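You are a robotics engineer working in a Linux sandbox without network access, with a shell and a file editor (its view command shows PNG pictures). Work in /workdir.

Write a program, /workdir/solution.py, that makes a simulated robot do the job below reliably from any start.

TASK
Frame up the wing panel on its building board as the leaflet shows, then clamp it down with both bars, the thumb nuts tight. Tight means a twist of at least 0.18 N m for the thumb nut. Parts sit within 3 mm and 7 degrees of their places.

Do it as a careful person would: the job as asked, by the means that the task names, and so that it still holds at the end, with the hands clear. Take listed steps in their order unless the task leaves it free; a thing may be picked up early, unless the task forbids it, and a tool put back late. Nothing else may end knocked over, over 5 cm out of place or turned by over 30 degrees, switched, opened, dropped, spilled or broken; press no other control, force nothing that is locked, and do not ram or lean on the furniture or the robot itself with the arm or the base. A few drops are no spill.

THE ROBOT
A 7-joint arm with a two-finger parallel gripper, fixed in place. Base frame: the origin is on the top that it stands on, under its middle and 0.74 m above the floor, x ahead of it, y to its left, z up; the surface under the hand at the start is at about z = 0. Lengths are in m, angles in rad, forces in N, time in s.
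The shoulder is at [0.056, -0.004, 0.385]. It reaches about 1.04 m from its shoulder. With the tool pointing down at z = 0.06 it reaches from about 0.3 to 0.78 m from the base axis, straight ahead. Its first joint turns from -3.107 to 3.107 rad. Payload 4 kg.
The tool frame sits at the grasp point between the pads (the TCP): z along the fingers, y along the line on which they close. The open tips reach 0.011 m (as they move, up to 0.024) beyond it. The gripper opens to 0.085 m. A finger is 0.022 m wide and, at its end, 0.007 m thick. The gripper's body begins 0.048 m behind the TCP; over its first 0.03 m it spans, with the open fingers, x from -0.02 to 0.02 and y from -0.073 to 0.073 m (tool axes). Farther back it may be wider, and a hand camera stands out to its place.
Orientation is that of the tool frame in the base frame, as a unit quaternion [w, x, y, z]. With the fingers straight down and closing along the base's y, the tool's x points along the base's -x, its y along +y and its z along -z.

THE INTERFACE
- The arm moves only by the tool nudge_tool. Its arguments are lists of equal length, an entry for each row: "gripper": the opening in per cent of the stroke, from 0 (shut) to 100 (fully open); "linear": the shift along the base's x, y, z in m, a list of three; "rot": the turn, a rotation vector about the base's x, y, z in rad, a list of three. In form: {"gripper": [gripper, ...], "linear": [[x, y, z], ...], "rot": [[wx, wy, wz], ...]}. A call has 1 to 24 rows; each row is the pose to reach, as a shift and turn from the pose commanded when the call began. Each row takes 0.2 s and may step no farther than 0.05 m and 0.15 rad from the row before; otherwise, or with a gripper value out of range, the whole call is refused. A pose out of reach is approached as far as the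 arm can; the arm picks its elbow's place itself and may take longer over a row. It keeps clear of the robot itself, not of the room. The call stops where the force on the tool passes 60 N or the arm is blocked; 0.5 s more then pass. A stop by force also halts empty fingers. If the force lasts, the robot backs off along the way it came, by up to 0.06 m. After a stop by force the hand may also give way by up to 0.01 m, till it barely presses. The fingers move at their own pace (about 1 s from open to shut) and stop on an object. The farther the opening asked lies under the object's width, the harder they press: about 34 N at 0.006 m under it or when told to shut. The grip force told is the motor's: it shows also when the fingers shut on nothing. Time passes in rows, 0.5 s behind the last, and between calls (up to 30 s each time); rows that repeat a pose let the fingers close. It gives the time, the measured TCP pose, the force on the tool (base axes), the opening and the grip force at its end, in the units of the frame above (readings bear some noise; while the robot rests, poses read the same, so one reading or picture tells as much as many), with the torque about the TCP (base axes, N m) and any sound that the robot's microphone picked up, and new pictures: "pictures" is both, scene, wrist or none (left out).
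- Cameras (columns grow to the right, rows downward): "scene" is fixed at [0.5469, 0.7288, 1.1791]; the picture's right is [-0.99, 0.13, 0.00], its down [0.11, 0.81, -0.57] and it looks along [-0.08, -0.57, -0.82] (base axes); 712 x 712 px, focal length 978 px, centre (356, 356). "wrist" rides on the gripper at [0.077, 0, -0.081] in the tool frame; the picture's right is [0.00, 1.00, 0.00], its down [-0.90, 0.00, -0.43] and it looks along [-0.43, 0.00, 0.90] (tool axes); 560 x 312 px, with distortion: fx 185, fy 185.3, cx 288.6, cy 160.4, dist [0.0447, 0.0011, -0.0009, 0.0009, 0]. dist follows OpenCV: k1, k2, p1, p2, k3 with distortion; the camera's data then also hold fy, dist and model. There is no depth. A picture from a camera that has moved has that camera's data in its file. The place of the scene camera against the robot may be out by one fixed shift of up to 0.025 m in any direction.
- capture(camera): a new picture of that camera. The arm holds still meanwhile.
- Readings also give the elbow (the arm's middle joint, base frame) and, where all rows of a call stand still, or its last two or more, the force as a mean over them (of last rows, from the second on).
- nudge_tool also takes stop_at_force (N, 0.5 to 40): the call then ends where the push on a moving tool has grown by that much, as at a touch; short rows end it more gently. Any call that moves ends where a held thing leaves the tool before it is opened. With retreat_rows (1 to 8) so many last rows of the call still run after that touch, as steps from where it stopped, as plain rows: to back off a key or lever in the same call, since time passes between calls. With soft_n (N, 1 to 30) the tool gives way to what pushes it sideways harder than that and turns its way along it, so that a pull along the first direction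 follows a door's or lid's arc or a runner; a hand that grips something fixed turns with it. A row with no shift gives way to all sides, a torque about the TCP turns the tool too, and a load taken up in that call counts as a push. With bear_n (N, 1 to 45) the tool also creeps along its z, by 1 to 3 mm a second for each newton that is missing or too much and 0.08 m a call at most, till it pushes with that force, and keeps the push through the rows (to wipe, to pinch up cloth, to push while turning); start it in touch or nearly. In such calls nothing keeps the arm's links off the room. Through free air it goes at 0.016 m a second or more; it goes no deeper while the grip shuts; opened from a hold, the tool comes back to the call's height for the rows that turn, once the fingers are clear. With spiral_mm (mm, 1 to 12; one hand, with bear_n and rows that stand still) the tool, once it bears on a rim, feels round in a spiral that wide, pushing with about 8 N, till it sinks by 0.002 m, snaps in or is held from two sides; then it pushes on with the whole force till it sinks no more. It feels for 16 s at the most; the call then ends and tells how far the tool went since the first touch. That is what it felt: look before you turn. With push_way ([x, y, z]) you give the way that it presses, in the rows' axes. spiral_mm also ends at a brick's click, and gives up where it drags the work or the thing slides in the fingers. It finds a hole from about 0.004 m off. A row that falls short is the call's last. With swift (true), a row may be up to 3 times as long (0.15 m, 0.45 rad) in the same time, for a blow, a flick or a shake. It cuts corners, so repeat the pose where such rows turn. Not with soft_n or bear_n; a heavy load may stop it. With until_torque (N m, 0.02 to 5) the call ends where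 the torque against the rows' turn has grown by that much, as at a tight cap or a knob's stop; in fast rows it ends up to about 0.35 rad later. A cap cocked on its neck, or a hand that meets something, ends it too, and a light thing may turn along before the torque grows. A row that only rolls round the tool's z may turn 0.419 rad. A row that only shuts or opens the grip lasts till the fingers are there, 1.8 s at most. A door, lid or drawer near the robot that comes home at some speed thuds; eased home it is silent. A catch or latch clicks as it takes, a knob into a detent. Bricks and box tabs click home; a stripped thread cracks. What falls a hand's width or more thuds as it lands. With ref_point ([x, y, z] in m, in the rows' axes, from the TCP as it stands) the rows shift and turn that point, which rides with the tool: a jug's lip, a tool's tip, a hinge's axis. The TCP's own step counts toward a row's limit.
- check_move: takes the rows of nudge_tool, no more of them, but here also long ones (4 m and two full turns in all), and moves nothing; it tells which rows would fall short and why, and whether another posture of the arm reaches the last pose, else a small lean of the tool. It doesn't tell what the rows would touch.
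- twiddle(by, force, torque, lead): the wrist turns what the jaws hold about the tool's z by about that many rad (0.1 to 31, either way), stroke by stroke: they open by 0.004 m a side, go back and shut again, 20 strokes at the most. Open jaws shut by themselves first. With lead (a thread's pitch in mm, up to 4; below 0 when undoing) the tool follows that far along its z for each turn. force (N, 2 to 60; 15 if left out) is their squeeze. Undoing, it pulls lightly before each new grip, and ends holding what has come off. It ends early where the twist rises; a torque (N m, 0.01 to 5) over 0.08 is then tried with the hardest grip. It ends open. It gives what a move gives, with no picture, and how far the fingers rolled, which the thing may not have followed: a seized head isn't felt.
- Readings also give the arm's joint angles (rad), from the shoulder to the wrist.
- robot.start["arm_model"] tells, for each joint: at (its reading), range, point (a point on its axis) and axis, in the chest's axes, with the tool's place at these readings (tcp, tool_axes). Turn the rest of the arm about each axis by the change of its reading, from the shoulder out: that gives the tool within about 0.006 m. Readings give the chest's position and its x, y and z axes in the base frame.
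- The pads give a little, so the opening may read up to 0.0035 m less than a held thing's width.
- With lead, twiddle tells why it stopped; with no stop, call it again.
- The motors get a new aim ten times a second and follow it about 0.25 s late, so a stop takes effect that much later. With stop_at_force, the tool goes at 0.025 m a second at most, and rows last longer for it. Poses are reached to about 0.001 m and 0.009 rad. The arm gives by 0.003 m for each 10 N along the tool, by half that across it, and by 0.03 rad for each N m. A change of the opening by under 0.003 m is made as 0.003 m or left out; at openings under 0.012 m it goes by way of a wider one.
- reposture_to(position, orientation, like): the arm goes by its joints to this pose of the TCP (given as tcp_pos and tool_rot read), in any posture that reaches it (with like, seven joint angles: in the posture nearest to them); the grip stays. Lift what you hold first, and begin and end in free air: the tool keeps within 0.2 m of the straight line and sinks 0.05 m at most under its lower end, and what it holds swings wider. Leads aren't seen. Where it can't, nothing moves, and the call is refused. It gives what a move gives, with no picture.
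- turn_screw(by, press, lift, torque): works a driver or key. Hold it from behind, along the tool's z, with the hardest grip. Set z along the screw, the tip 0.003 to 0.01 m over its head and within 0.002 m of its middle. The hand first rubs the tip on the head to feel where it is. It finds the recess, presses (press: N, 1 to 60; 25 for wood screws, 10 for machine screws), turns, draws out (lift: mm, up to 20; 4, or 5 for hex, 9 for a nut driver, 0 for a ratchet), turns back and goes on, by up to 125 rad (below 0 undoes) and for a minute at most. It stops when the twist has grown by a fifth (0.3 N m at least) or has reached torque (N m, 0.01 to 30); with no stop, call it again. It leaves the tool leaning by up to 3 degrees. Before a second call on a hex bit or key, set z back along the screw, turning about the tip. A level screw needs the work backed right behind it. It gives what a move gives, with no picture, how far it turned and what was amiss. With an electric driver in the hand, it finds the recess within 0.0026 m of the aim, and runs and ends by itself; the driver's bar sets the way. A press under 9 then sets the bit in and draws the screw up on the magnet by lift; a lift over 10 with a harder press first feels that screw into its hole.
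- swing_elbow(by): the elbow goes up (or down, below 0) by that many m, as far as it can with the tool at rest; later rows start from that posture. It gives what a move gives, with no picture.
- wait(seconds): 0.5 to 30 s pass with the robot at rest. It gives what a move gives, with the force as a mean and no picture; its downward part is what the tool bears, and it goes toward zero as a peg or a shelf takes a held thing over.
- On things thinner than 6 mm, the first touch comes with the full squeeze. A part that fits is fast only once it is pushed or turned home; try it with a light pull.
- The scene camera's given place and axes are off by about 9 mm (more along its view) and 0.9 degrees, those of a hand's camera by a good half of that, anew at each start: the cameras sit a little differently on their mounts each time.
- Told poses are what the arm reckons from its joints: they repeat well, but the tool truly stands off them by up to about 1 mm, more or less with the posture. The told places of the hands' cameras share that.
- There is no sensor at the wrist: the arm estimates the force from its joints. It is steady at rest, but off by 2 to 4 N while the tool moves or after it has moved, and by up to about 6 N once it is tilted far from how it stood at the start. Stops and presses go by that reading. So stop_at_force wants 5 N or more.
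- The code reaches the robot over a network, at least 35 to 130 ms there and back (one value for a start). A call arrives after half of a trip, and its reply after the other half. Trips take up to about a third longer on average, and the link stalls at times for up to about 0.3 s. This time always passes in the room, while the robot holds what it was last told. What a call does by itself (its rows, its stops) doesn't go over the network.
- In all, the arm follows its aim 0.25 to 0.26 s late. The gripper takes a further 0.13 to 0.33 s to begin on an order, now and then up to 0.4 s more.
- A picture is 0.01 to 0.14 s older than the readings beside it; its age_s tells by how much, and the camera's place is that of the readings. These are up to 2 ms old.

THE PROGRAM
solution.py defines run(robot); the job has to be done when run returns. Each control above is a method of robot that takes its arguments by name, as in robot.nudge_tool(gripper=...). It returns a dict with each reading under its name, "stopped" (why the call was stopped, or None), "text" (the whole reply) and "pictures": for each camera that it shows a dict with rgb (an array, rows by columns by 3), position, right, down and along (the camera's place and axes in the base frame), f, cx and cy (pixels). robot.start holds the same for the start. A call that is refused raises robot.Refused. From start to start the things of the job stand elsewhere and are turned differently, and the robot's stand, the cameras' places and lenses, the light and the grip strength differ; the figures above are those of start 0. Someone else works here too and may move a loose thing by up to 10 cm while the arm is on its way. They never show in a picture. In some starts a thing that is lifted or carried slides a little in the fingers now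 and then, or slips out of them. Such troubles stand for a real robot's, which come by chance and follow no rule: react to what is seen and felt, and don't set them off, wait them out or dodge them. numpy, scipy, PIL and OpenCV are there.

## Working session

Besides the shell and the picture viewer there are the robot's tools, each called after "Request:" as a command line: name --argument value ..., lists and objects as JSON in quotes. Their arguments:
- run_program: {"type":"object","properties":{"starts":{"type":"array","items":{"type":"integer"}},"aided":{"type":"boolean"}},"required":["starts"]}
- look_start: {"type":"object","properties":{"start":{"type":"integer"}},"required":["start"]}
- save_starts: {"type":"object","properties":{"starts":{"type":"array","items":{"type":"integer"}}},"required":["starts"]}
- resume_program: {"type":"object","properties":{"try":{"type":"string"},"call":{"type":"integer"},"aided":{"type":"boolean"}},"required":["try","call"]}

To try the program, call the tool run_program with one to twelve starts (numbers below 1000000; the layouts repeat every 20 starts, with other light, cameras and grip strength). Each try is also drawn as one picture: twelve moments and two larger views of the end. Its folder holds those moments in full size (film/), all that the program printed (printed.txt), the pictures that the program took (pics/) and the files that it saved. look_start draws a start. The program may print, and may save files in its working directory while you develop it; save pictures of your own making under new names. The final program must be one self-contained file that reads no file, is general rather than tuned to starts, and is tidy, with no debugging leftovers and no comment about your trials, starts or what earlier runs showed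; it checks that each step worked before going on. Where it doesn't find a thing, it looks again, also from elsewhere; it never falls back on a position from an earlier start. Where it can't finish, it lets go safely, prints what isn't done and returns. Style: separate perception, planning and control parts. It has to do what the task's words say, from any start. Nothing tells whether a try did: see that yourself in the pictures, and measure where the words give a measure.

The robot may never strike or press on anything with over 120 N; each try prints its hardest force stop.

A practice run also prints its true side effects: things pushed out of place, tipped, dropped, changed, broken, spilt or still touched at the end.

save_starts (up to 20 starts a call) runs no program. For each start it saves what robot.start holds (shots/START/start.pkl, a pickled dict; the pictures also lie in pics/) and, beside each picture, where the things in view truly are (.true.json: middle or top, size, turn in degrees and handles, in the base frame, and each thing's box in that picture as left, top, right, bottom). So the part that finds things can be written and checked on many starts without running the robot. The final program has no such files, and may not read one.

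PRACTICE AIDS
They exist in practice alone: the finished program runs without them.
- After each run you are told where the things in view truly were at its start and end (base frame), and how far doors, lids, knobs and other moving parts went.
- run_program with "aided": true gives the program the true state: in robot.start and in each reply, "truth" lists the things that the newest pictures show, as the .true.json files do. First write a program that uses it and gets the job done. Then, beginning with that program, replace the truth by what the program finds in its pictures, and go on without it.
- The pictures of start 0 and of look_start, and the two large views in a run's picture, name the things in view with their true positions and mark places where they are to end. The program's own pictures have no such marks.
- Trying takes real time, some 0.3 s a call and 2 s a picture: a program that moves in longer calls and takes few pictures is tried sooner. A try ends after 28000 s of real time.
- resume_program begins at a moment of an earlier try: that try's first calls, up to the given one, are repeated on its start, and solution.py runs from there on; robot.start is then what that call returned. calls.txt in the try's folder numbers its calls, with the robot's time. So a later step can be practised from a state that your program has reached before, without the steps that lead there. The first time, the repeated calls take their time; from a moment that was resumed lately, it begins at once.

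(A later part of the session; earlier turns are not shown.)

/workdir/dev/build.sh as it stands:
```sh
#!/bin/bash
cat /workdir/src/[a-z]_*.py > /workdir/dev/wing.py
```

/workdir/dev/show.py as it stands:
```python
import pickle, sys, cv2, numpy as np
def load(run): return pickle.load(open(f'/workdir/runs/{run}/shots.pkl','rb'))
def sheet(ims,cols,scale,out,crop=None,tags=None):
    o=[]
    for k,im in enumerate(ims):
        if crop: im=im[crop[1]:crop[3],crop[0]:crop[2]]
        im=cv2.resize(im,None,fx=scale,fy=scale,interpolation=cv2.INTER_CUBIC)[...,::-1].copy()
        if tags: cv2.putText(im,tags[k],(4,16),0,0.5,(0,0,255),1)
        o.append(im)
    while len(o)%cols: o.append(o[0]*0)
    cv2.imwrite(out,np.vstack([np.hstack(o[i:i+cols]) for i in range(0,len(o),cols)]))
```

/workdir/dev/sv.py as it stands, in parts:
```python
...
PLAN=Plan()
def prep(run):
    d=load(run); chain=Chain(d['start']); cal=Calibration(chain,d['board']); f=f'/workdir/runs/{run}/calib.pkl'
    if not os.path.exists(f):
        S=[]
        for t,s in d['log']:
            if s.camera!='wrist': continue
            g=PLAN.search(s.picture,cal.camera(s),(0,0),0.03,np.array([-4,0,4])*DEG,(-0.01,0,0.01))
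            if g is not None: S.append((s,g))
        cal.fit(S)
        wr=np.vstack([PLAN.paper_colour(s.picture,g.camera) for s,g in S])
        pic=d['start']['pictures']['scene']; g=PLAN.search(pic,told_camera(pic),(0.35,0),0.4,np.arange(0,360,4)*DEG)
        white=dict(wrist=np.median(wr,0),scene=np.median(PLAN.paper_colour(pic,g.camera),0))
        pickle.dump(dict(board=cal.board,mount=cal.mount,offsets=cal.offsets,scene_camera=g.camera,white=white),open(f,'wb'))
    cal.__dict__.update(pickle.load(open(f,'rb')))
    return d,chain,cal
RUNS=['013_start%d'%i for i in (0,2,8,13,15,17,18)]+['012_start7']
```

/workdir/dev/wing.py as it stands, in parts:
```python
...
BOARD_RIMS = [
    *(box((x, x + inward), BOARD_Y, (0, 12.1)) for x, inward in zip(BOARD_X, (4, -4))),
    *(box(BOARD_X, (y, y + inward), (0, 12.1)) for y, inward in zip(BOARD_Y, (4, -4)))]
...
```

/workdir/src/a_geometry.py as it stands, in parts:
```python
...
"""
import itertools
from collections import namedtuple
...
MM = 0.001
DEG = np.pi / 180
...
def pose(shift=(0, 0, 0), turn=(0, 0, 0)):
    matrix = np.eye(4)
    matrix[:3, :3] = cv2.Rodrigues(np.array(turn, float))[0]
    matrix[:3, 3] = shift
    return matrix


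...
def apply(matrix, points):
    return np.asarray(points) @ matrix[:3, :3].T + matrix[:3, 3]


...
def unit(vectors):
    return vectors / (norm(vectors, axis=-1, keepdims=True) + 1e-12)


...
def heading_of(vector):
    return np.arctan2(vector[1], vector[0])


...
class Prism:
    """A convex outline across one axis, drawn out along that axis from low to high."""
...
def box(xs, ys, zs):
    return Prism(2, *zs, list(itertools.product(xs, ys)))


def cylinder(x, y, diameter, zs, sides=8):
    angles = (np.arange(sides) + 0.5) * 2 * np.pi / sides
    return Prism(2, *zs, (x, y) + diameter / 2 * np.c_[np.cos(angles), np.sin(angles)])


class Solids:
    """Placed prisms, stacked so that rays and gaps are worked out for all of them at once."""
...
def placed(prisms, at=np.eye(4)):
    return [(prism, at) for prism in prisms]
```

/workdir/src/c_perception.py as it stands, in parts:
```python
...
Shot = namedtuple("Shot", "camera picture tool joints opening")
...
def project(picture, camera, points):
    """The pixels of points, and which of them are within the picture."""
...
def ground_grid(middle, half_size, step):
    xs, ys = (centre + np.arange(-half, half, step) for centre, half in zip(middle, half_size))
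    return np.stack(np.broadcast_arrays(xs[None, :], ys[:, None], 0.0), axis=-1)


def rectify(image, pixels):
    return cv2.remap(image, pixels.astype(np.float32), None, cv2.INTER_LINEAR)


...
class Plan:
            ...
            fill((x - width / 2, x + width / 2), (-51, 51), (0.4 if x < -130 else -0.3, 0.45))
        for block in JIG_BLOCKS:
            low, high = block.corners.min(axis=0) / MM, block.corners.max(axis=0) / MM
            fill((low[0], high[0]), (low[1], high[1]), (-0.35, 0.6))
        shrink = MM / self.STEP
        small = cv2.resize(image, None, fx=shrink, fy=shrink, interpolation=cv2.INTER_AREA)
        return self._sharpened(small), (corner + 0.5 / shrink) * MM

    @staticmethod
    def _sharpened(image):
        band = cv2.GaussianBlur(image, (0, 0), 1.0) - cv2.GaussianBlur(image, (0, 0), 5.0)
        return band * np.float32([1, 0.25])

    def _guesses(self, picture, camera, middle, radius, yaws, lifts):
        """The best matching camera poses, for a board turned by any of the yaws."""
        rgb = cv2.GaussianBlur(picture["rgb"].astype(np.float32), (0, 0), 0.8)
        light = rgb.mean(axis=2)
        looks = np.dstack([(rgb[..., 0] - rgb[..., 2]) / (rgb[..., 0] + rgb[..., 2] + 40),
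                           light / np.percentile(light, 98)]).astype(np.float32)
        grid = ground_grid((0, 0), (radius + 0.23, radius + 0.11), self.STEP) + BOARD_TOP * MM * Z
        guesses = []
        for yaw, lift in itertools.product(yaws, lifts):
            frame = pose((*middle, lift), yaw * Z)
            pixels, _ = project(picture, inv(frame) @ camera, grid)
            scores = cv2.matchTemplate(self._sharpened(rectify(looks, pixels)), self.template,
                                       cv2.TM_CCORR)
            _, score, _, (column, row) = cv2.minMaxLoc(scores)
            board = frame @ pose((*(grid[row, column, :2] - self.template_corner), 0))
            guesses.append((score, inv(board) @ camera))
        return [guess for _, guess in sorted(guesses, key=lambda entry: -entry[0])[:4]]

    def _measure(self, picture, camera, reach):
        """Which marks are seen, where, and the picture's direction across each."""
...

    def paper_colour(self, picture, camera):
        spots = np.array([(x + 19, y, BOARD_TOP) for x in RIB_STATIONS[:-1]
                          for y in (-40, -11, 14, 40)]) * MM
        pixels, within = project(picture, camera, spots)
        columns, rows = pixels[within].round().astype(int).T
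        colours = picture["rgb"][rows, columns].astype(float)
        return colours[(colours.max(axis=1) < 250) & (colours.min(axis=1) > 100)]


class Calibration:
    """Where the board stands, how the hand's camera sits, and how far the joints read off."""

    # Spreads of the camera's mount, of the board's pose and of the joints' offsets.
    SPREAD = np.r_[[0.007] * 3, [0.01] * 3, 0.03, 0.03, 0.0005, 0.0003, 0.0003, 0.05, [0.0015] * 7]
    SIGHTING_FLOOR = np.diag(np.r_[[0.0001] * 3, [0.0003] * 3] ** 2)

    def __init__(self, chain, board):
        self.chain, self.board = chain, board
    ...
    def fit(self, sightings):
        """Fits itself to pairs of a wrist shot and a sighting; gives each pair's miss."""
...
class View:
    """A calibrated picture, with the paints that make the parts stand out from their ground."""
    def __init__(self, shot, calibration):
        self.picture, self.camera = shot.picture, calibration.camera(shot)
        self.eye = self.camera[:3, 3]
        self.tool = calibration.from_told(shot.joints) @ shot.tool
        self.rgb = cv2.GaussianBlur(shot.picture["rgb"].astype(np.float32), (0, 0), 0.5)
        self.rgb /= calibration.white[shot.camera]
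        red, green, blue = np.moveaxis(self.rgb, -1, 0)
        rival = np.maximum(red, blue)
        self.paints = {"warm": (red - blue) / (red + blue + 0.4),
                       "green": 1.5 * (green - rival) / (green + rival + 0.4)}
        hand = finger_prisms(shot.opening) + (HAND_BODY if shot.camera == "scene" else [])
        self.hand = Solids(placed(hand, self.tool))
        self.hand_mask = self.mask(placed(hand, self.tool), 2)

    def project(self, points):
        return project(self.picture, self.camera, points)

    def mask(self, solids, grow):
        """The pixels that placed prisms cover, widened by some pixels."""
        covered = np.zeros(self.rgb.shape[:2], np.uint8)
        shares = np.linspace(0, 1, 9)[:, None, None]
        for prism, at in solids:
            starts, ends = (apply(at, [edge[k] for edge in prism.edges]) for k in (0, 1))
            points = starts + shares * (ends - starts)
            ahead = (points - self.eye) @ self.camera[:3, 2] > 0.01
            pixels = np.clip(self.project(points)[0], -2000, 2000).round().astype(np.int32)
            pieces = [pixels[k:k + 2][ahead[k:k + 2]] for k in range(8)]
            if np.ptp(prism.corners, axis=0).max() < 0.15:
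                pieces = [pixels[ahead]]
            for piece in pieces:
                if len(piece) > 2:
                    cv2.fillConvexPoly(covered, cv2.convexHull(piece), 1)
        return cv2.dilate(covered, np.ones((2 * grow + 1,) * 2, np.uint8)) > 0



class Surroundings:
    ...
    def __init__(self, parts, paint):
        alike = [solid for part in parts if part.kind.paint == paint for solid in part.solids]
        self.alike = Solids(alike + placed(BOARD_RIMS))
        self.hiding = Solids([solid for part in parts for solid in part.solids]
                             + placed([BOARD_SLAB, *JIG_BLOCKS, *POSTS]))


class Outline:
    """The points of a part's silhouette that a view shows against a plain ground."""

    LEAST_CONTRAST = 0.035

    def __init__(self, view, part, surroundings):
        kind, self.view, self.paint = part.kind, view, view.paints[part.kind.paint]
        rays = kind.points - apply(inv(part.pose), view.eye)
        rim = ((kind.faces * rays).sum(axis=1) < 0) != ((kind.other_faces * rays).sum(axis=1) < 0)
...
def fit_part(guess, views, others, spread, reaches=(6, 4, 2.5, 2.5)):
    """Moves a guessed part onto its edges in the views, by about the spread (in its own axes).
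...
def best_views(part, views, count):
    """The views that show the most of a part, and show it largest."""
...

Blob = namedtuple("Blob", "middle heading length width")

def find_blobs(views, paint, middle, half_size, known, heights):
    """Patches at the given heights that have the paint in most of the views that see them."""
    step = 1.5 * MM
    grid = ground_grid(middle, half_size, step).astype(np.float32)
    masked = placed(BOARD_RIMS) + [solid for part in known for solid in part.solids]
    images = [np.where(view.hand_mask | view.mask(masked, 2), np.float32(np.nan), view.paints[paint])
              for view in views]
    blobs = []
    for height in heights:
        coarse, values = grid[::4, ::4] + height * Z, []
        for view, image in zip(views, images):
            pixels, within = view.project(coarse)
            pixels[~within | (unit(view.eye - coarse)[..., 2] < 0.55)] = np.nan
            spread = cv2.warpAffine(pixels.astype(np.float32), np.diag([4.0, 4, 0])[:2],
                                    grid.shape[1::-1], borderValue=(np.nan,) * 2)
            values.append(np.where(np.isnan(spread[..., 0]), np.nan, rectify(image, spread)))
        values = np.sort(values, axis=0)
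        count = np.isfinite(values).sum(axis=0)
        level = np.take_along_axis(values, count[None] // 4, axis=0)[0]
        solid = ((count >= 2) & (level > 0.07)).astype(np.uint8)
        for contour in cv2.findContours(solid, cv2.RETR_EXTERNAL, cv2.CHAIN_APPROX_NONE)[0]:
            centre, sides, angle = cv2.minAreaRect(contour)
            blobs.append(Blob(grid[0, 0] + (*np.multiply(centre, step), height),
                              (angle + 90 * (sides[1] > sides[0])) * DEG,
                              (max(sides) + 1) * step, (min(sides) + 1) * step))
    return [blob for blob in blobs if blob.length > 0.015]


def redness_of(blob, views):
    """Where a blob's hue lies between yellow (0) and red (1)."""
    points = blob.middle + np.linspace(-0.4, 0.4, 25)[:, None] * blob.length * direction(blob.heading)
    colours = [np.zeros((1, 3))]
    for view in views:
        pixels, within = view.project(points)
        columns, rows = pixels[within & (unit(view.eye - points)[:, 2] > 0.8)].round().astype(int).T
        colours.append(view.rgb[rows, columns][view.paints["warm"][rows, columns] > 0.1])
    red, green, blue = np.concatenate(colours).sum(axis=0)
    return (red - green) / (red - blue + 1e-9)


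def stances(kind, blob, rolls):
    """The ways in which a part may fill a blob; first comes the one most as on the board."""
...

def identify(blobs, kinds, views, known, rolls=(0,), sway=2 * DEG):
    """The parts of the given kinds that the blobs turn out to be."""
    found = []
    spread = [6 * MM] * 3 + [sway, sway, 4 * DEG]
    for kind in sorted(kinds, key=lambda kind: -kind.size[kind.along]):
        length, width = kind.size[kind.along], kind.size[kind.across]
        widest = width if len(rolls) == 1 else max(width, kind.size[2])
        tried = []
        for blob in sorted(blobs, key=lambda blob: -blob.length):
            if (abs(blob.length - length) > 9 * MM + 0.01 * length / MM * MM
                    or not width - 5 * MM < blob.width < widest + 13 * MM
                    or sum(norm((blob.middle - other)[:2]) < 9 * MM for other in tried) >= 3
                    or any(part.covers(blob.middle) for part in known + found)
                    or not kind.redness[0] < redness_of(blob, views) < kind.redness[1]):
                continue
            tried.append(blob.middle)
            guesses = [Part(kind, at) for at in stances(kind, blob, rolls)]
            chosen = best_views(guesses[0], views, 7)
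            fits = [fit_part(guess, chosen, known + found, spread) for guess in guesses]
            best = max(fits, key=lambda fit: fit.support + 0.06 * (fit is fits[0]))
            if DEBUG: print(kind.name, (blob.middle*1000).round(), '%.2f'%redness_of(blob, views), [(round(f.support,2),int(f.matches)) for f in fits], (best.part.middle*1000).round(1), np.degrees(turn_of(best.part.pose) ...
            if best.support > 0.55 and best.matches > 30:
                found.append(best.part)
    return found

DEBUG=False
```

View /workdir/v/a.png

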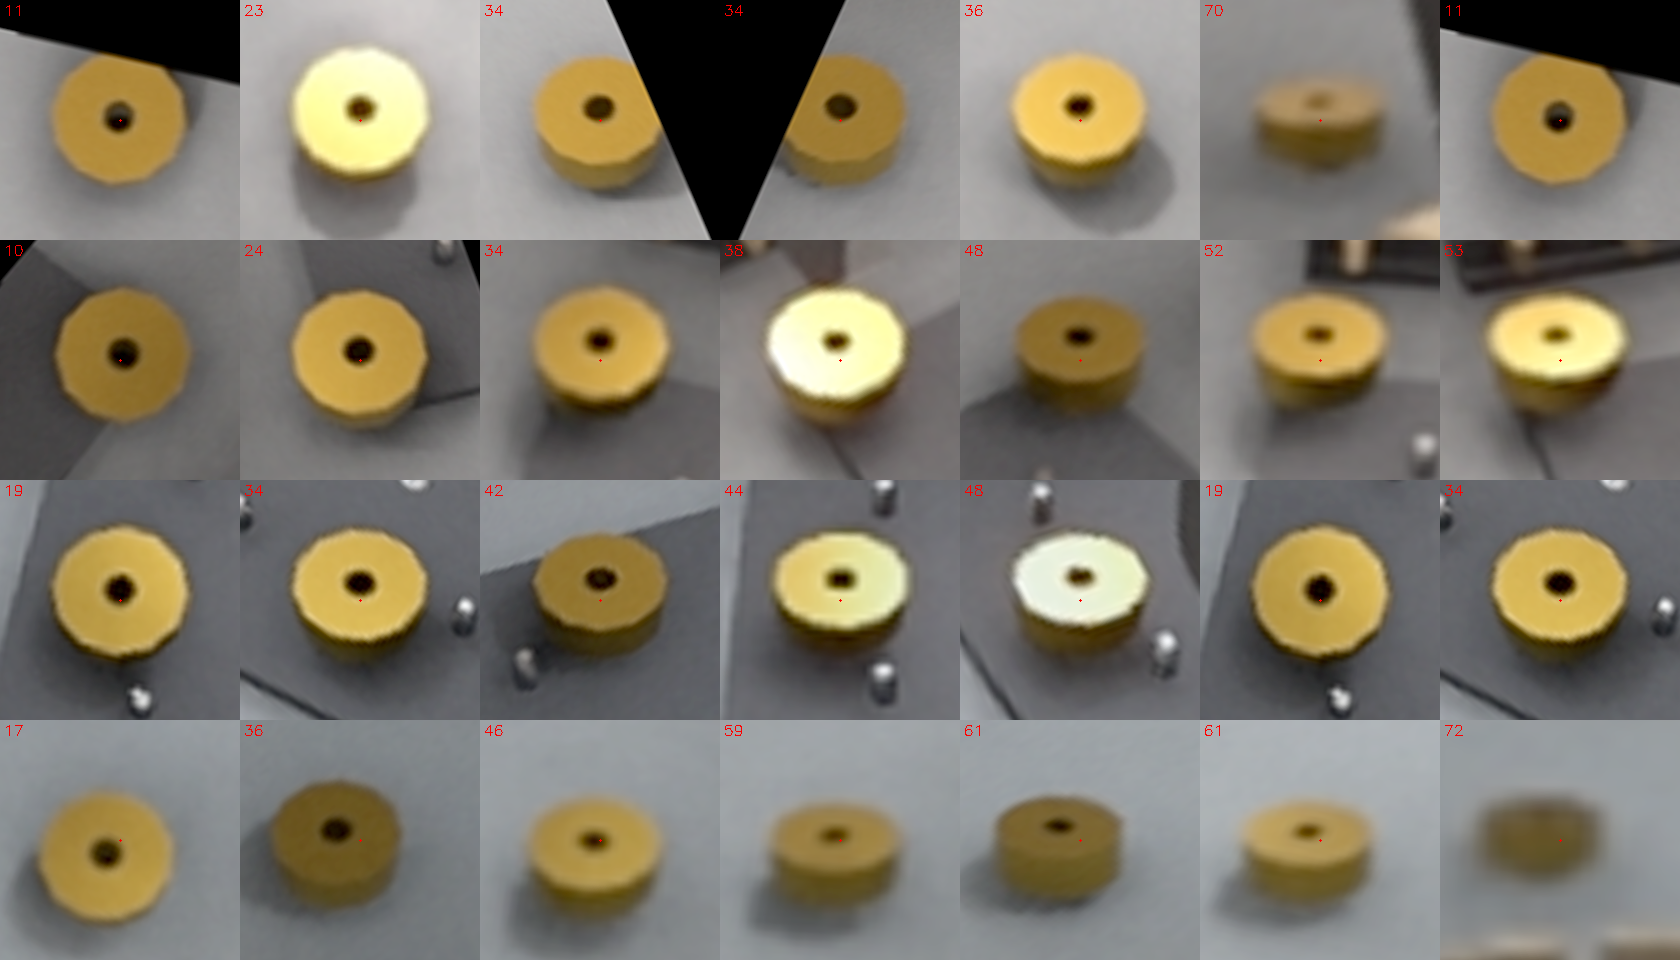

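```bash
cd /workdir/src; cat > b_kit.py <<'E'

# ======================================================================================
# The kit, the workplace and the hand
# ======================================================================================

class Kind:
    """A kind of part. Its frame is at its middle, with the axes that it has on the board.

    colour names the paint that shows it best and gives the range of its redness. along is its long
    axis. hold tells where on that axis, and how high, the fingertips take it. symmetries are the
    turns that leave it as it is.
    """

    def __init__(self, name, prisms, colour, along, hold, symmetries=()):
        self.name, self.prisms = name, prisms
        self.paint, *self.redness = colour
        self.along, self.across = along, 1 - along
        self.hold = (hold[0] * np.eye(3)[along] + hold[1] * Z) * MM
        self.symmetries = [pose()] + [pose(turn=turn) for turn in symmetries]
        self.corners = np.vstack([prism.corners for prism in prisms])
        self.size = np.ptp(self.corners, axis=0)
        self.length, self.width, self.height = self.size[[along, 1 - along, 2]]
        self.ends = np.outer((-0.5, 0.5), self.length * np.eye(3)[along])
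        samples = []
        for start, end, face, other_face in (edge for prism in prisms for edge in prism.edges):
            count = int(np.clip(norm(end - start) / (3 * MM), 2, 40))
            samples += [(start + (end - start) * share, unit(end - start), face, other_face)
                        for share in (np.arange(count) + 1) / (count + 1)]
        self.points, self.tangents, self.faces, self.other_faces = np.swapaxes(samples, 0, 1)


@dataclass(eq=False)
class Part:
    kind: Kind
    pose: np.ndarray

    @property
    def middle(self):
        return self.pose[:3, 3]

    @property
    def solids(self):
        return placed(self.kind.prisms, self.pose)

    def covers(self, point):
        """Whether a point lies in the part, or over or under it."""
        level = np.r_[point[:2], self.middle[2]]
        return (np.abs(apply(inv(self.pose), level)) < self.kind.size / 2 + 5 * MM).all()


def solids_of(parts):
    return [solid for part in parts for solid in part.solids]


def spar_prisms(height):
    floor = -height / 2
    return [box((-193, 164), (-1.5, 1.5), (floor, -floor)),
            box((164, 193), (-1.5, 1.5), (floor, floor + 4)),
            box((170.5, 180.5), (-1.5, 1.5), (floor + 4, floor + 11))]


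def strip_prisms(*section):
    return [Prism(0, -177, 177, section)]


LIGHT_WOOD, DARK_WOOD = ("warm", 0.1, 0.54), ("warm", 0.54, 0.73)
RED, GOLD, GREEN = ("warm", 0.73, 1.2), ("warm", 0.0, 0.54), ("green", -np.inf, np.inf)
HALF_TURNS = np.pi * np.eye(3)
RIB_PRISMS = [Prism(0, -1.5, 1.5, [
    (-51, -9.5), (51, -9.5), (51, -2), (34, 2.5), (19, 5.8), (3, 8.5), (-11, 9.5), (-21, 9.5),
    (-30, 8.6), (-38, 6.8), (-45, 4.3), (-51, 1)])]
TIP_PRISMS = [Prism(2, -5, 5, [
    (-18.5, 56), (-18.5, -56), (-2.3, -53.9), (9.5, -44.4), (16.4, -29.2), (18.6, -7.8),
    (17.6, 18.3), (11.5, 38.6), (-0.1, 50.9)])]

MAIN_SPAR = Kind("main spar", spar_prisms(16), DARK_WOOD, 0, (0, -6))
REAR_SPAR = Kind("rear spar", spar_prisms(11), LIGHT_WOOD, 0, (0, -4.5))
TRAILING_EDGE = Kind("trailing edge", strip_prisms((-11, -3.5), (11, -3.5), (11, -2), (-11, 3.5)),
                     LIGHT_WOOD, 0, (0, -5.5))
LEADING_EDGE = Kind("leading edge", strip_prisms((3, -5.25), (3, 5.25), (0, 4.5), (-2.3, 2),
                                                 (-3, -1), (-3, -5.25)), LIGHT_WOOD, 0, (4, -6))
STRINGER = Kind("top stringer", [box((-177, 177), (-2.5, 2.5), (-3.5, 3.5))], RED, 0, (4, -5.5),
                HALF_TURNS)
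ROOT_RIB = Kind("root rib", RIB_PRISMS, DARK_WOOD, 1, (4, -3))
WING_RIB = Kind("wing rib", RIB_PRISMS, LIGHT_WOOD, 1, (4, -3))
TIP_BLOCK = Kind("tip block", TIP_PRISMS, LIGHT_WOOD, 1, (16, 0))
BAR = Kind("bar", [box((-7, 7), (-86, 86), (-4, 4))], GREEN, 1, (0, -2), HALF_TURNS)
NUT = Kind("thumb nut", [cylinder(0, 0, 26, (-2.5, 7.5), sides=16), cylinder(0, 0, 14, (-7.5, -2.5))],
           GOLD, 1, (0, -2), [np.pi * Z])

RIB_STATIONS = np.arange(-187, 156, 38)
POST_STATIONS = (-130, 98)
PIN_Y, STUD_Y, STUD_TOP = -69, 85, 57

# The leaflet's steps, in their order: what goes in, and where its middle ends.
SEATS = [Part(kind, pose(np.array(middle) * MM)) for kind, middle in [
    (MAIN_SPAR, (-4, -21, 26)),
    (REAR_SPAR, (-4, 29, 23.5)),
    (TRAILING_EDGE, (-20, 62.2, 21.5)),
    *((ROOT_RIB, (x, 0, 27.5)) for x in RIB_STATIONS[:2]),
    *((WING_RIB, (x, 0, 27.5)) for x in RIB_STATIONS[2:]),
    (LEADING_EDGE, (-20, -54, 23.25)),
    (STRINGER, (-20, 0, 32.5)),
    (TIP_BLOCK, (179, 2.9, 27)),
    *((BAR, (x, 8, 41)) for x in POST_STATIONS),
    *((NUT, (x, STUD_Y, 52.5)) for x in POST_STATIONS)]]

BOARD_X, BOARD_Y, BOARD_TOP, BOARD_RIM = (-207, 208), (-84, 99), 12, 4
# Lines printed on the plan, as (place, width).
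RIB_LINES = [(x, 3) for x in RIB_STATIONS]
SPAN_LINES = [(-54, 6), (-21, 3), (0, 5), (29, 3), (62.2, 22)]
JIG_BLOCKS = [box((-205, -197.3), (-60, 75), (12, 25)),
              *(box((x - 4, x + 4), (-62.7, 78.6), (12, 23)) for x in POST_STATIONS),
              *(box((x, x + 8), (y - 5, y + 5), (12, 25))
                for x, y in ((157.3, -54), (157.3, 62), (189.3, -21), (189.3, 29)))]
POSTS = [cylinder(x, y, diameter, zs) for x in POST_STATIONS
         for y, top in ((PIN_Y, 50), (STUD_Y, STUD_TOP))
         for diameter, zs in ((12, (12, 37)), (6.5, (37, top)))]
BOARD = placed([box(BOARD_X, BOARD_Y, (0, BOARD_TOP)), *JIG_BLOCKS, *POSTS])
# What is as brown as the parts: the board's rim and the lines for the root ribs.
BROWN_PATCHES = placed([
    *(box((x, x + way * BOARD_RIM), BOARD_Y, (0, BOARD_TOP)) for x, way in zip(BOARD_X, (1, -1))),
    *(box(BOARD_X, (y, y + way * BOARD_RIM), (0, BOARD_TOP)) for y, way in zip(BOARD_Y, (1, -1))),
    *(box((x - 1.5, x + 1.5), (-51, 51), (BOARD_TOP - 0.1, BOARD_TOP)) for x in RIB_STATIONS[:2])])
TABLE = placed([box((-2000, 2000), (-2000, 2000), (-50, 0))])

STROKE = 85 * MM
WRIST = np.array([0, 0, -309.5]) * MM
EYE = np.array([77, 0, -81]) * MM
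HAND_BODY = [box((-42, 42), (-45, 45), (-320, -75)), box((-62, -30), (-22, 22), (-100, -55)),
             box((40, 102), (-25, 25), (-120, -68)), box((0, 82), (-47, 47), (-165, -112))]
ROBOT_STAND = [box((-100, 122), (-132, 222), (55, 102)), cylinder(0, 50, 190, (0, 55)),
               cylinder(60, 0, 110, (100, 440)), cylinder(-60, 170, 90, (100, 1200))]


def backdrop(foot, end):
    """The leaflet's stand, from the line of its foot to its end, and the wall behind it."""
    stand = Prism(0, -900, 0, [(0, 0), (100, 285), (200, 0), (200, 285)])
    return placed([stand, box((-1500, 1500), (135, 400), (0, 1500))], pose((end, foot, 0)))


def tip_reach(opening):
    """How far the fingertips reach beyond the TCP."""
    link = 57 * MM
    return np.sqrt(link ** 2 - (opening / 2 - 5 * MM) ** 2) - 32.8 * MM


@functools.lru_cache(maxsize=None)
def finger_prisms(opening):
    inner, tip = opening / 2 / MM, tip_reach(opening) / MM
    prisms = []
    for side in (1, -1):
        outlines = (
            (11, itertools.product((inner, inner + 7), (tip - 38, tip))),
            (7, itertools.product((inner + 7, inner + 13), (tip - 44, tip - 6))),
            (17, [(inner + 2.5, tip - 35), (inner + 14, tip - 35), (20, -90), (6, -90)]),
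            (12, [(inner + 12, tip - 44), (inner + 30, tip - 42), (inner + 33, tip - 50),
                  (max(66, inner + 30), -66), (30, -90)]))
        prisms += [Prism(0, -half, half, np.array(list(outline)) * (side, 1))
                   for half, outline in outlines]
    return prisms

E
sed -i 's/^import itertools/import functools\nimport itertools/' a_geometry.py
python - <<'E'
s=open('c_perception.py').read()
a=s.index('    def paper_colour'); b=s.index('class Calibration')
s=s[:a]+'''    @staticmethod
    def paper_colour(sightings):
        """The colour of bare paper in pairs of a shot and a sighting."""
        spots = np.array([(x, y, BOARD_TOP) for x in RIB_STATIONS[:-1] + 19
                          for y in (-40, -11, 14, 40) if x not in POST_STATIONS]) * MM
        colours = []
        for shot, seen in sightings:
            pixels, within = project(shot.picture, seen.camera, spots)
            columns, rows = pixels[within].round().astype(int).T
            colours.extend(shot.picture["rgb"][rows, columns].astype(float))
        colours = np.array([colour for colour in colours if colour.min() > 0.75 * colour.max() > 60])
        unclipped = colours[colours.max(axis=1) < 250]
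        colours = unclipped if len(unclipped) >= 8 else colours
        return np.median(colours / colours[:, 1:2], axis=0) * np.median(colours[:, 1])


'''+s[b:]
s=s.replace("placed(BOARD_RIMS) + [solid for part in known for solid in part.solids]","BROWN_PATCHES + solids_of(known)")
a=s.index('        alike = [solid for'); b=s.index('class Outline')
s=s[:a]+'''        self.alike = Solids(BROWN_PATCHES + solids_of(p for p in parts if p.kind.paint == paint))
        self.hiding = Solids(BOARD + solids_of(parts))


'''+s[b:]
a=s.index('def identify')
s=s[:a]+'''def identify(blobs, kinds, views, known, rolls=(0,), sway=2 * DEG):
    """The parts of the given kinds that the blobs turn out to be, rolled by any of the rolls."""
    found = []
    spread = [6 * MM] * 3 + [sway, sway, 4 * DEG]
    for kind in sorted(kinds, key=lambda kind: -kind.length):
        widths = [kind.width * abs(np.cos(roll)) + kind.height * abs(np.sin(roll)) for roll in rolls]
        tried = []
        for blob in sorted(blobs, key=lambda blob: -blob.length):
            if (abs(blob.length - kind.length) > 9 * MM + 0.01 * kind.length
                    or not min(widths) - 5 * MM < blob.width < max(widths) + 13 * MM
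                    or sum(norm((blob.middle - other)[:2]) < 9 * MM for other in tried) >= 3
                    or any(part.covers(blob.middle) for part in found)
                    or not kind.redness[0] < redness_of(blob, views) < kind.redness[1]):
                continue
            tried.append(blob.middle)
            guesses = [Part(kind, at) for at in stances(kind, blob, rolls)]
            chosen = best_views(guesses[0], views, 7)
            fits = [fit_part(guess, chosen, known + found, spread) for guess in guesses]
            best = max(fits, key=lambda fit: fit.support + 0.06 * (fit is fits[0]))
            if best.support > 0.55 and best.matches > 30:
                found.append(best.part)
    return found


def find_parts(kinds, views, known, middle, half_size, heights, **freedom):
    """The parts of the given kinds that the views show in an area, other than the known ones."""
    found = []
    for paint in sorted({kind.paint for kind in kinds}):
        blobs = find_blobs(views, paint, middle, half_size, known, heights)
        found += identify(blobs, [kind for kind in kinds if kind.paint == paint], views,
                          known + found, **freedom)
    return found


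def flat_pictures(views, grid, channel):
    """The views laid on a grid of points, blank where they do not show it."""
    flats = []
    for view in views:
        pixels, within = view.project(grid)
        shown = within & (rectify(np.float32(view.hand_mask), pixels) == 0)
        flats.append(np.where(shown, rectify(channel(view), pixels), np.nan))
    return np.array(flats)


def median_of(stack):
    """The median over the first axis without the blanks; blank where there are only blanks."""
    middle = np.isfinite(stack).sum(axis=0) // 2
    return np.take_along_axis(np.sort(stack, axis=0), middle[None] % len(stack), axis=0)[0]


def find_leaflet(views, beyond):
    """Where the white foot of the leaflet runs along the table and where it ends, or None."""
    grid = ground_grid((0.15, beyond + 0.08), (0.35, 0.08), MM)
    flats = flat_pictures(views, grid, lambda view: np.log(view.rgb[..., 2] + 0.05))
    rises = np.nan_to_num(median_of(flats[:, 6:] - flats[:, :-6]))
    row = np.median(rises[:, :350], axis=1).argmax()
    rise = rises[max(row - 2, 0):row + 3].max(axis=0)
    if np.median(rise[:350]) < 0.15:
        return None
    end = np.cumsum(np.sign(rise - 0.4 * np.median(rise[:350]))).argmax()
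    return grid[row + 3, end, 1], grid[row, end, 0]


def is_bare(views, spot, half_size):
    """Whether the views show plain table, and nothing else, around a spot."""
    grid = ground_grid(spot[:2], half_size, 2 * MM)
    flats = flat_pictures(views, grid, lambda view: np.log(view.rgb[..., 2] + 0.05))
    steps = np.hypot(flats[:, 2:, 1:-1] - flats[:, :-2, 1:-1], flats[:, 1:-1, 2:] - flats[:, 1:-1, :-2])
    warmth = median_of(flat_pictures(views, grid, lambda view: view.paints["warm"]))
    return bool((median_of(steps) < 0.12).all() and (warmth < 0.04).all())

'''
s=s.replace('''        self.hand = Solids(placed(hand, self.tool))''','''        self.hand = Solids(placed(hand, self.tool))''')
s=s.replace("hand = finger_prisms(shot.opening) + (HAND_BODY","hand = finger_prisms(round(shot.opening, 3)) + (HAND_BODY")
open('c_perception.py','w').write(s)
E
cd ../dev; bash build.sh; rm ../runs/01[23]*/calib.pkl; python - <<'E'
s=open('sv.py').read()
s=s.replace("        wr=np.vstack([PLAN.paper_colour(s.picture,g.camera) for s,g in S])\n","")
s=s.replace("white=dict(wrist=np.median(wr,0),scene=np.median(PLAN.paper_colour(pic,g.camera),0))","white=dict(wrist=PLAN.paper_colour(S),scene=PLAN.paper_colour([(Shot('scene',pic,0,0,0),g)]))")
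open('sv.py','w').write(s)
E
cat > t13.py <<'E'
from sv import *
import time,wing,sys
KINDS=list(dict.fromkeys(p.kind for p in SEATS))
for r in RUNS:
    d,chain,cal=prep(r)
    V=[View(s,cal) for t,s in d['log'] if s.camera=='wrist']
    t=time.time(); F=find_parts(KINDS,V,[],(0.04,0.16),(0.5,0.28),np.arange(6,27,4)*MM)
    red={}
    for p in F:
        red.setdefault(p.kind.redness[0],[]).append(redness_of(Blob(p.middle,heading_of(p.pose[:3,p.kind.along]),p.kind.length,0),V))
    print(r,len(F),round(time.time()-t,1),{k:(round(float(min(v)),2),round(float(max(v)),2)) for k,v in red.items() if k>0},'flips',[p.kind.name for p in F if p.kind not in (NUT,BAR) and p.pose[0,0]<0],[(p.middle*1000).round(1) for p in F if p.kind is NUT],np.round(find_leaflet(V,0.265),3))
    print('   bare',[round(float(x),2) for x in np.arange(-0.4,0.5,0.05) if is_bare(V,(x,-0.125),(0.03,0.03))])
E
python t13.py
```

```text
013_start0 19 3.0 {0.54: (0.61, 0.63), 0.1: (0.35, 0.43), 0.73: (0.81, 0.81)} flips [] [array([341.1, 177.7,  11.9])] [0.268 0.155]
   bare [-0.4, -0.35, -0.3, -0.25, -0.2, -0.1, -0.05, -0.0, 0.05, 0.1, 0.4]
013_start2 20 3.3 {0.54: (0.6, 0.62), 0.1: (0.39, 0.47), 0.73: (0.81, 0.81)} flips [] [array([411.8,   5.4,   5.9]), array([151.3, 112.2,   5.7])] [0.268 0.158]
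   bare [-0.4, -0.35, -0.3, -0.25, -0.15, -0.1, -0.05, -0.0, 0.05, 0.1, 0.15, 0.2, 0.45]
013_start8 19 3.5 {0.1: (0.36, 0.43), 0.73: (0.81, 0.81), 0.54: (0.6, 0.61)} flips [] [array([252.2, 300. ,   5.6]), array([301.3, 354.3,   5.2])] [0.268 0.143]
   bare [-0.4, -0.35, -0.3, -0.25, -0.2, -0.1, 0.4, 0.45]
013_start13 20 3.2 {0.54: (0.61, 0.64), 0.1: (0.4, 0.44), 0.73: (0.81, 0.81)} flips [] [array([365.9, -62.2,   5.5]), array([425.8,  27.1,   5.6])] [0.268 0.136]
   bare [-0.4, -0.35, -0.3, -0.25, -0.2, -0.15, -0.1, -0.05, -0.0, 0.4, 0.45]
013_start15 20 3.4 {0.54: (0.61, 0.62), 0.1: (0.4, 0.45), 0.73: (0.8, 0.8)} flips [] [array([355.1, 119. ,  12.3]), array([309.4, 285.7,   5.9])] [0.268 0.158]
   bare [-0.4, -0.35, -0.3, -0.25, -0.2, -0.1, -0.05, -0.0, 0.05, 0.1]
013_start17 20 2.8 {0.54: (0.61, 0.62), 0.1: (0.4, 0.43), 0.73: (0.81, 0.81)} flips [] [array([440.2,  -7.5,   5.1]), array([329.3, 302.5,   5.2])] [0.268 0.158]
   bare [-0.25, -0.15, -0.1, -0.05, -0.0, 0.05, 0.1, 0.15, 0.2, 0.25, 0.3, 0.35, 0.4, 0.45]
013_start18 20 3.5 {0.54: (0.6, 0.62), 0.1: (0.35, 0.43), 0.73: (0.81, 0.81)} flips [] [array([263., 330.,   6.]), array([462.8,  44.8,   5.3])] [0.268 0.157]
   bare [-0.4, -0.35, -0.3, -0.25, -0.15, -0.1, -0.05, -0.0, 0.05, 0.1]
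012_start7 19 3.1 {0.54: (0.59, 0.62), 0.1: (0.36, 0.41), 0.73: (0.81, 0.81)} flips [] [array([419.8, 256.5,   5.4]), array([418.9,  30.7,   5.4])] [0.268 0.146]
   bare [-0.4, -0.35, -0.3, -0.25, -0.15, -0.1, 0.4, 0.45]
```

```bash
cd /workdir/src; python - <<'E'
s=open('c_perception.py').read()
old=s[s.index('        solid = ((count >= 2)'):s.index('    return [blob for blob in blobs')]
new='''        for least in (0.035, 0.07, 0.14):
            solid = np.uint8((count >= 2) & (level > least))
            for contour in cv2.findContours(solid, cv2.RETR_EXTERNAL, cv2.CHAIN_APPROX_NONE)[0]:
                centre, sides, angle = cv2.minAreaRect(contour)
                blobs.append(Blob(grid[0, 0] + (*np.multiply(centre, step), height),
                                  (angle + 90 * (sides[1] > sides[0])) * DEG,
                                  (max(sides) + 1) * step, (min(sides) + 1) * step))
'''
s=s.replace(old,new)
s=s.replace("for blob in sorted(blobs, key=lambda blob: -blob.length):","for blob in sorted(blobs, key=lambda blob: abs(blob.length - kind.length - 3 * MM)):")
s=s.replace(">= 3\n                    or any(part.covers",">= 5\n                    or any(part.covers")
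a=s.index('def flat_pictures'); b=s.index('def median_of')
s=s[:a]+'''def flat_lightness(views, grid):
    """The views laid on a grid of points, blank where the hand or something brown is in the way."""
    flats = []
    for view in views:
        pixels, within = view.project(grid)
        blank = cv2.dilate(np.uint8(view.hand_mask | (view.paints["warm"] > 0.07)), None)
        lightness = np.where(blank, np.float32(np.nan), np.log(view.rgb[..., 2] + 0.05))
        flats.append(np.where(within, rectify(lightness, pixels), np.nan))
    return np.array(flats)


'''+s[b:]
s=s.replace('''    flats = flat_pictures(views, grid, lambda view: np.log(view.rgb[..., 2] + 0.05))
    rises''','''    flats = flat_lightness(views, grid)
    rises''')
a=s.index('def is_bare')
s=s[:a]+'''def is_bare(views, spot, half_size):
    """Whether the views show plain table, and nothing else, around a spot."""
    flats = flat_lightness(views, ground_grid(spot[:2], half_size, 2 * MM))
    steps = median_of(np.hypot(*np.gradient(flats, axis=(1, 2))))
    return bool((steps < 0.07).all())

'''
open('c_perception.py','w').write(s)
s=open('b_kit.py').read()
s=s.replace("(-2.5, 7.5), sides=16), cylinder(0, 0, 14, (-7.5, -2.5))","(-3.5, 6.5), sides=16), cylinder(0, 0, 14, (-6.5, -3.5))").replace("STUD_Y, 52.5","STUD_Y, 51.5")
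open('b_kit.py','w').write(s)
E
cd ../dev; bash build.sh; python t13.py
```

```text
013_start0 19 2.5 {0.54: (0.6, 0.63), 0.1: (0.35, 0.43), 0.73: (0.81, 0.81)} flips [] [array([341.2, 177.7,  13. ])] [0.268 0.15 ]
   bare [-0.4, -0.35, -0.3, -0.25, -0.2, -0.15, -0.1, -0.05, -0.0, 0.05, 0.1, 0.4]
013_start2 21 2.7 {0.54: (0.56, 0.62), 0.1: (0.39, 0.47), 0.73: (0.81, 0.81)} flips ['root rib'] [array([151.3, 112.2,   6.8]), array([412. ,   5.4,   6.8])] [0.268 0.147]
   bare [-0.4, -0.35, -0.3, -0.25, -0.2, -0.15, -0.1, -0.05, -0.0, 0.05, 0.1, 0.15, 0.2, 0.45]
013_start8 20 2.5 {0.54: (0.6, 0.62), 0.1: (0.36, 0.43), 0.73: (0.81, 0.81)} flips [] [array([301.3, 354.3,   6.1]), array([252.2, 300. ,   6.9])] [0.268 0.144]
   bare [-0.4, -0.35, -0.3, -0.25, -0.2, -0.15, -0.1, 0.4, 0.45]
013_start13 20 2.5 {0.54: (0.61, 0.64), 0.1: (0.4, 0.45), 0.73: (0.81, 0.81)} flips [] [array([425.8,  27.1,   6.5]), array([366. , -62.3,   6.3])] [0.268 0.14 ]
   bare [-0.4, -0.35, -0.3, -0.25, -0.2, -0.15, -0.1, -0.05, -0.0, 0.4, 0.45]
013_start15 20 2.5 {0.54: (0.61, 0.62), 0.1: (0.4, 0.45), 0.73: (0.8, 0.8)} flips [] [array([309.4, 285.6,   6.8]), array([355. , 119. ,  13.1])] [0.268 0.157]
   bare [-0.4, -0.35, -0.3, -0.25, -0.2, -0.15, -0.1, -0.05, -0.0, 0.05, 0.1, 0.35]
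013_start17 20 2.1 {0.54: (0.61, 0.62), 0.1: (0.4, 0.43), 0.73: (0.81, 0.81)} flips [] [array([440.3,  -7.5,   6. ]), array([329.1, 302.6,   6.2])] [0.268 0.154]
   bare [-0.25, -0.2, -0.15, -0.1, -0.05, -0.0, 0.05, 0.1, 0.15, 0.2, 0.25, 0.3, 0.35, 0.4, 0.45]
013_start18 20 2.3 {0.54: (0.6, 0.62), 0.1: (0.35, 0.43), 0.73: (0.81, 0.81)} flips [] [array([462.9,  44.8,   6.1]), array([263. , 330. ,   7.1])] [0.268 0.156]
   bare [-0.4, -0.35, -0.3, -0.25, -0.15, -0.1, -0.05, -0.0, 0.05, 0.1, 0.35]
012_start7 20 2.7 {0.54: (0.59, 0.62), 0.1: (0.36, 0.53), 0.73: (0.81, 0.81)} flips [] [array([419.8, 256.5,   6.4]), array([418.9,  30.7,   6.3])] [0.268 0.121]
   bare [-0.4, -0.35, -0.3, -0.25, -0.2, -0.15, -0.1, 0.4, 0.45]
```

```bash
cd /workdir/dev; cat > t15.py <<'E'
from sv import *
KINDS=list(dict.fromkeys(p.kind for p in SEATS)); ims=[]
for r in (RUNS[1],RUNS[7],RUNS[0]):
    d,chain,cal=prep(r)
    V=[View(s,cal) for t,s in d['log'] if s.camera=='wrist']
    F=find_parts(KINDS,V,[],(0.04,0.16),(0.5,0.28),np.arange(6,27,4)*MM)
    for p in F:
        if 'rib' in p.kind.name and abs(p.middle[1]-0.0305)>0.003:
            f=fit_part(p,best_views(p,V,7),[q for q in F if q is not p],[0.002]*3+[0.02]*3); print(r,p.kind.name,p.middle,f.support,f.matches)
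    grid = ground_grid((0.15, 0.265 + 0.06), (0.35, 0.08), MM)
    fl=flat_lightness(V,grid); m=median_of(fl); rises = np.nan_to_num(median_of(fl[:, 6:] - fl[:, :-6]))
    ims+=[np.repeat(np.clip(np.vstack([np.nan_to_num(m,nan=-3)*100+230,rises*150+100]),0,255).astype(np.uint8)[::-1,:,None],3,2)]
sheet(ims,2,1.2,'/workdir/v/a.png')
E
python t15.py
```

```text
013_start2 root rib [0.095 0.284 0.011] 0.626984126984127 237
012_start7 wing rib [0.145 0.288 0.009] 0.6216216216216216 299
```

View /workdir/v/a.png

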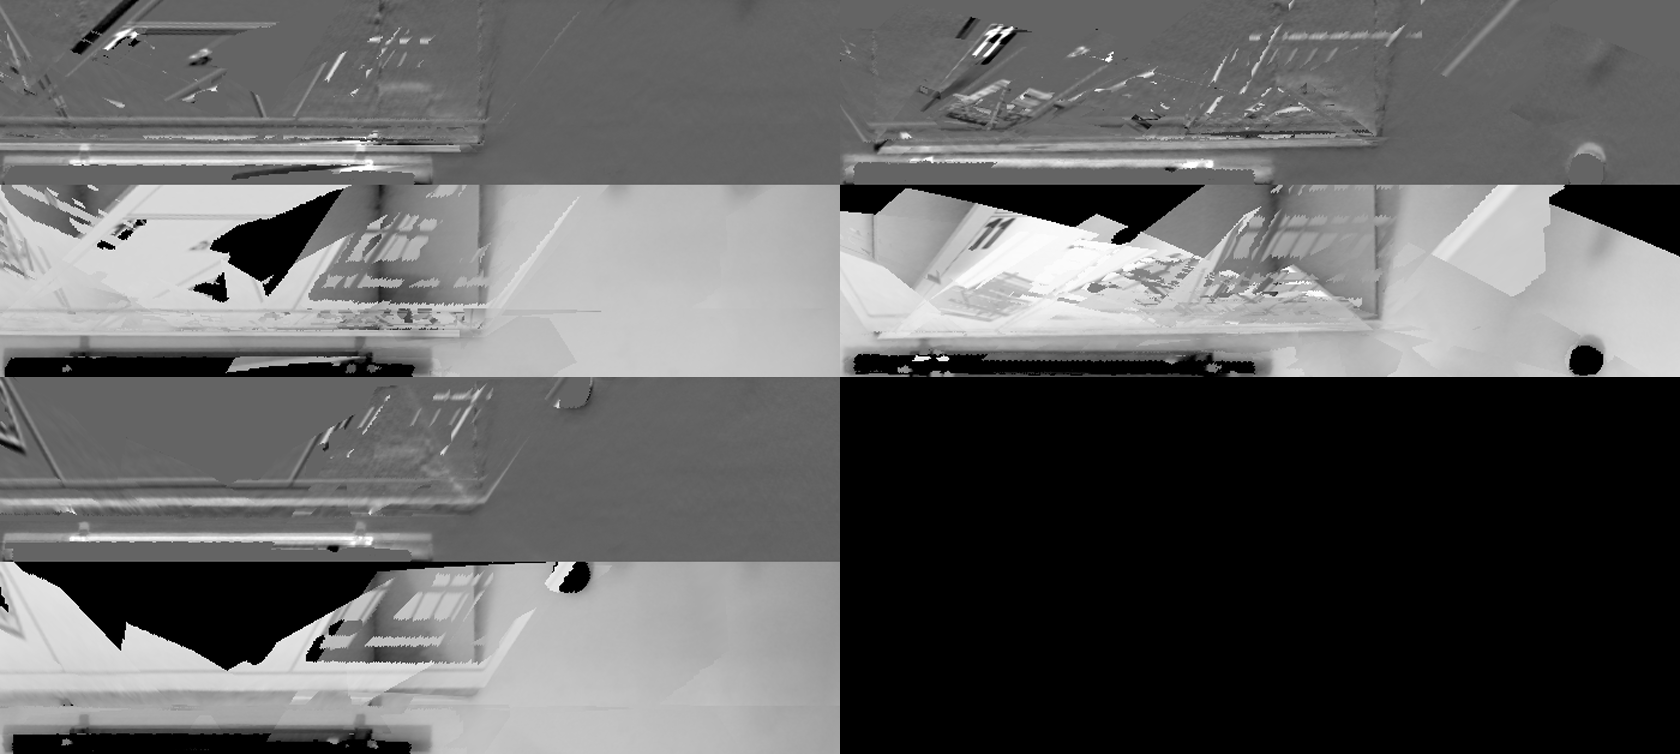

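```bash
cd /workdir/src; python - <<'E'
s=open('c_perception.py').read()
a=s.index('Blob = namedtuple'); b=s.index('def redness_of')
s=s[:a]+'''def lay_flat(views, images, grid):
    """Each view's image on a level grid of points; blank (NaN) where it has no steep look at them."""
    coarse, flats = grid[::4, ::4], []
    for view, image in zip(views, images):
        pixels, within = view.project(coarse)
        pixels[~within | (unit(view.eye - coarse)[..., 2] < 0.55)] = np.nan
        pixels = cv2.warpAffine(np.float32(pixels), np.diag([4.0, 4, 0])[:2], grid.shape[1::-1],
                                borderValue=(np.nan,) * 2)
        flats.append(np.where(np.isnan(pixels[..., 0]), np.nan, rectify(image, pixels)))
    return np.array(flats)


def consensus(flats, share):
    """The value that all but a share of the flats reach; blank where under two have one."""
    count = np.isfinite(flats).sum(axis=0)
    level = np.take_along_axis(np.sort(flats, axis=0), np.int32(count * share)[None], axis=0)[0]
    return np.where(count >= 2, level, np.nan)


Blob = namedtuple("Blob", "middle heading length width")


def find_blobs(views, paint, known, middle, half_size, heights):
    """Patches at the given heights that have the paint in most of the views that see them."""
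    step = 1.5 * MM
    grid = ground_grid(middle, half_size, step)
    images = [view.without(view.paints[paint], BROWN_PATCHES + solids_of(known)) for view in views]
    blobs = []
    for height in heights:
        level = consensus(lay_flat(views, images, grid + height * Z), 0.25)
        for least in (0.035, 0.07, 0.14):
            contours, _ = cv2.findContours(np.uint8(level > least), cv2.RETR_EXTERNAL,
                                           cv2.CHAIN_APPROX_NONE)
            for centre, sides, angle in map(cv2.minAreaRect, contours):
                blobs.append(Blob(grid[0, 0] + (*np.multiply(centre, step), height),
                                  (angle + 90 * (sides[1] > sides[0])) * DEG,
                                  (max(sides) + 1) * step, (min(sides) + 1) * step))
    return [blob for blob in blobs if blob.length > 0.015]


'''+s[b:]
s=s.replace("find_blobs(views, paint, middle, half_size, known, heights)","find_blobs(views, paint, known, middle, half_size, heights)")
s=s.replace('''    def mask(self, solids, grow):''','''    def without(self, image, solids):
        """An image of this view, blank (NaN) where it shows the hand or the solids."""
        return np.where(self.hand_mask | self.mask(solids, 2), np.float32(np.nan), image)

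    def mask(self, solids, grow):''')
a=s.index('def flat_lightness')
s=s[:a]+'''def find_leaflet(views, beyond):
    """Where the leaflet's foot runs along the table and where it ends, or None.

    Its footprint is where no view shows the table's own tint.
    """
    grid = ground_grid((0.15, beyond + 0.08), (0.35, 0.08), 2 * MM)
    images = [view.without(cv2.blur(view.paints["warm"], (3, 3)), []) for view in views]
    tint = consensus(lay_flat(views, images, grid), 0.0)
    foreign = np.nan_to_num(tint - np.nanpercentile(tint, 30), nan=1) > 0.03
    rows = np.flatnonzero(~foreign[:, 50:150].all(axis=1) & (foreign[:, 50:150].mean(axis=1) < 0.5))
    if not len(rows) or rows[-1] > len(grid) - 10:
        return None
    band = foreign[rows[-1] + 2:rows[-1] + 9].mean(axis=0)
    x, y, _ = grid[rows[-1] + 1, np.cumsum(band - 0.5).argmax()]
    return y, x


def is_bare(views, spot, half_size):
    """Whether the views show plain table, and nothing else, around a spot."""
    grid = ground_grid(spot[:2], np.add(half_size, 5 * MM), 2 * MM)
    images = [view.without(np.log(view.rgb[..., 2] + 0.05), []) for view in views]
    steps = np.hypot(*np.gradient(lay_flat(views, images, grid), axis=(1, 2)))
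    return bool((consensus(steps, 0.5)[1:-5, 1:-5] < 0.07).all())

'''
s=s.replace("np.flatnonzero(~foreign[:, 50:150].all(axis=1) & (foreign[:, 50:150].mean(axis=1) < 0.5))","np.flatnonzero(foreign[:, 50:150].mean(axis=1) < 0.5)")
open('c_perception.py','w').write(s)
E
cd ../dev; bash build.sh; sed -i 's/find_leaflet(V,0.265)/find_leaflet(V,0.25)/' t13.py; python t13.py | cut -c1-30,130-400
```

```text
013_start0 19 2.6 {0.54: (0.6,]
   bare [-0.35, -0.3, -0.25, -
013_start2 21 2.5 {0.54: (0.56rray([412. ,   5.4,   6.8])] [0.28 0.2 ]
   bare [-0.4, -0.35, -0.3, -0
013_start8 20 2.3 {0.54: (0.6,, 300. ,   6.9])] [0.28  0.188]
   bare [-0.4, -0.35, -0.3, -0
013_start13 20 2.2 {0.54: (0.6 , -62.3,   6.3])] [0.284 0.222]
   bare [-0.4, -0.35, -0.3, -0
013_start15 20 2.3 {0.54: (0.6 119. ,  13.1])] [0.288 0.198]
   bare [-0.4, -0.35, -0.3, -0
013_start17 20 2.0 {0.54: (0.61, 302.6,   6.2])] [0.286 0.192]
   bare [-0.25, -0.2, -0.15, -
013_start18 20 2.2 {0.54: (0.6 , 330. ,   7.1])] [0.284 0.228]
   bare [-0.35, -0.3, -0.25, -
012_start7 20 2.2 {0.54: (0.599,  30.7,   6.3])] [0.28  0.246]
   bare [-0.4, -0.35, -0.3, -0
```

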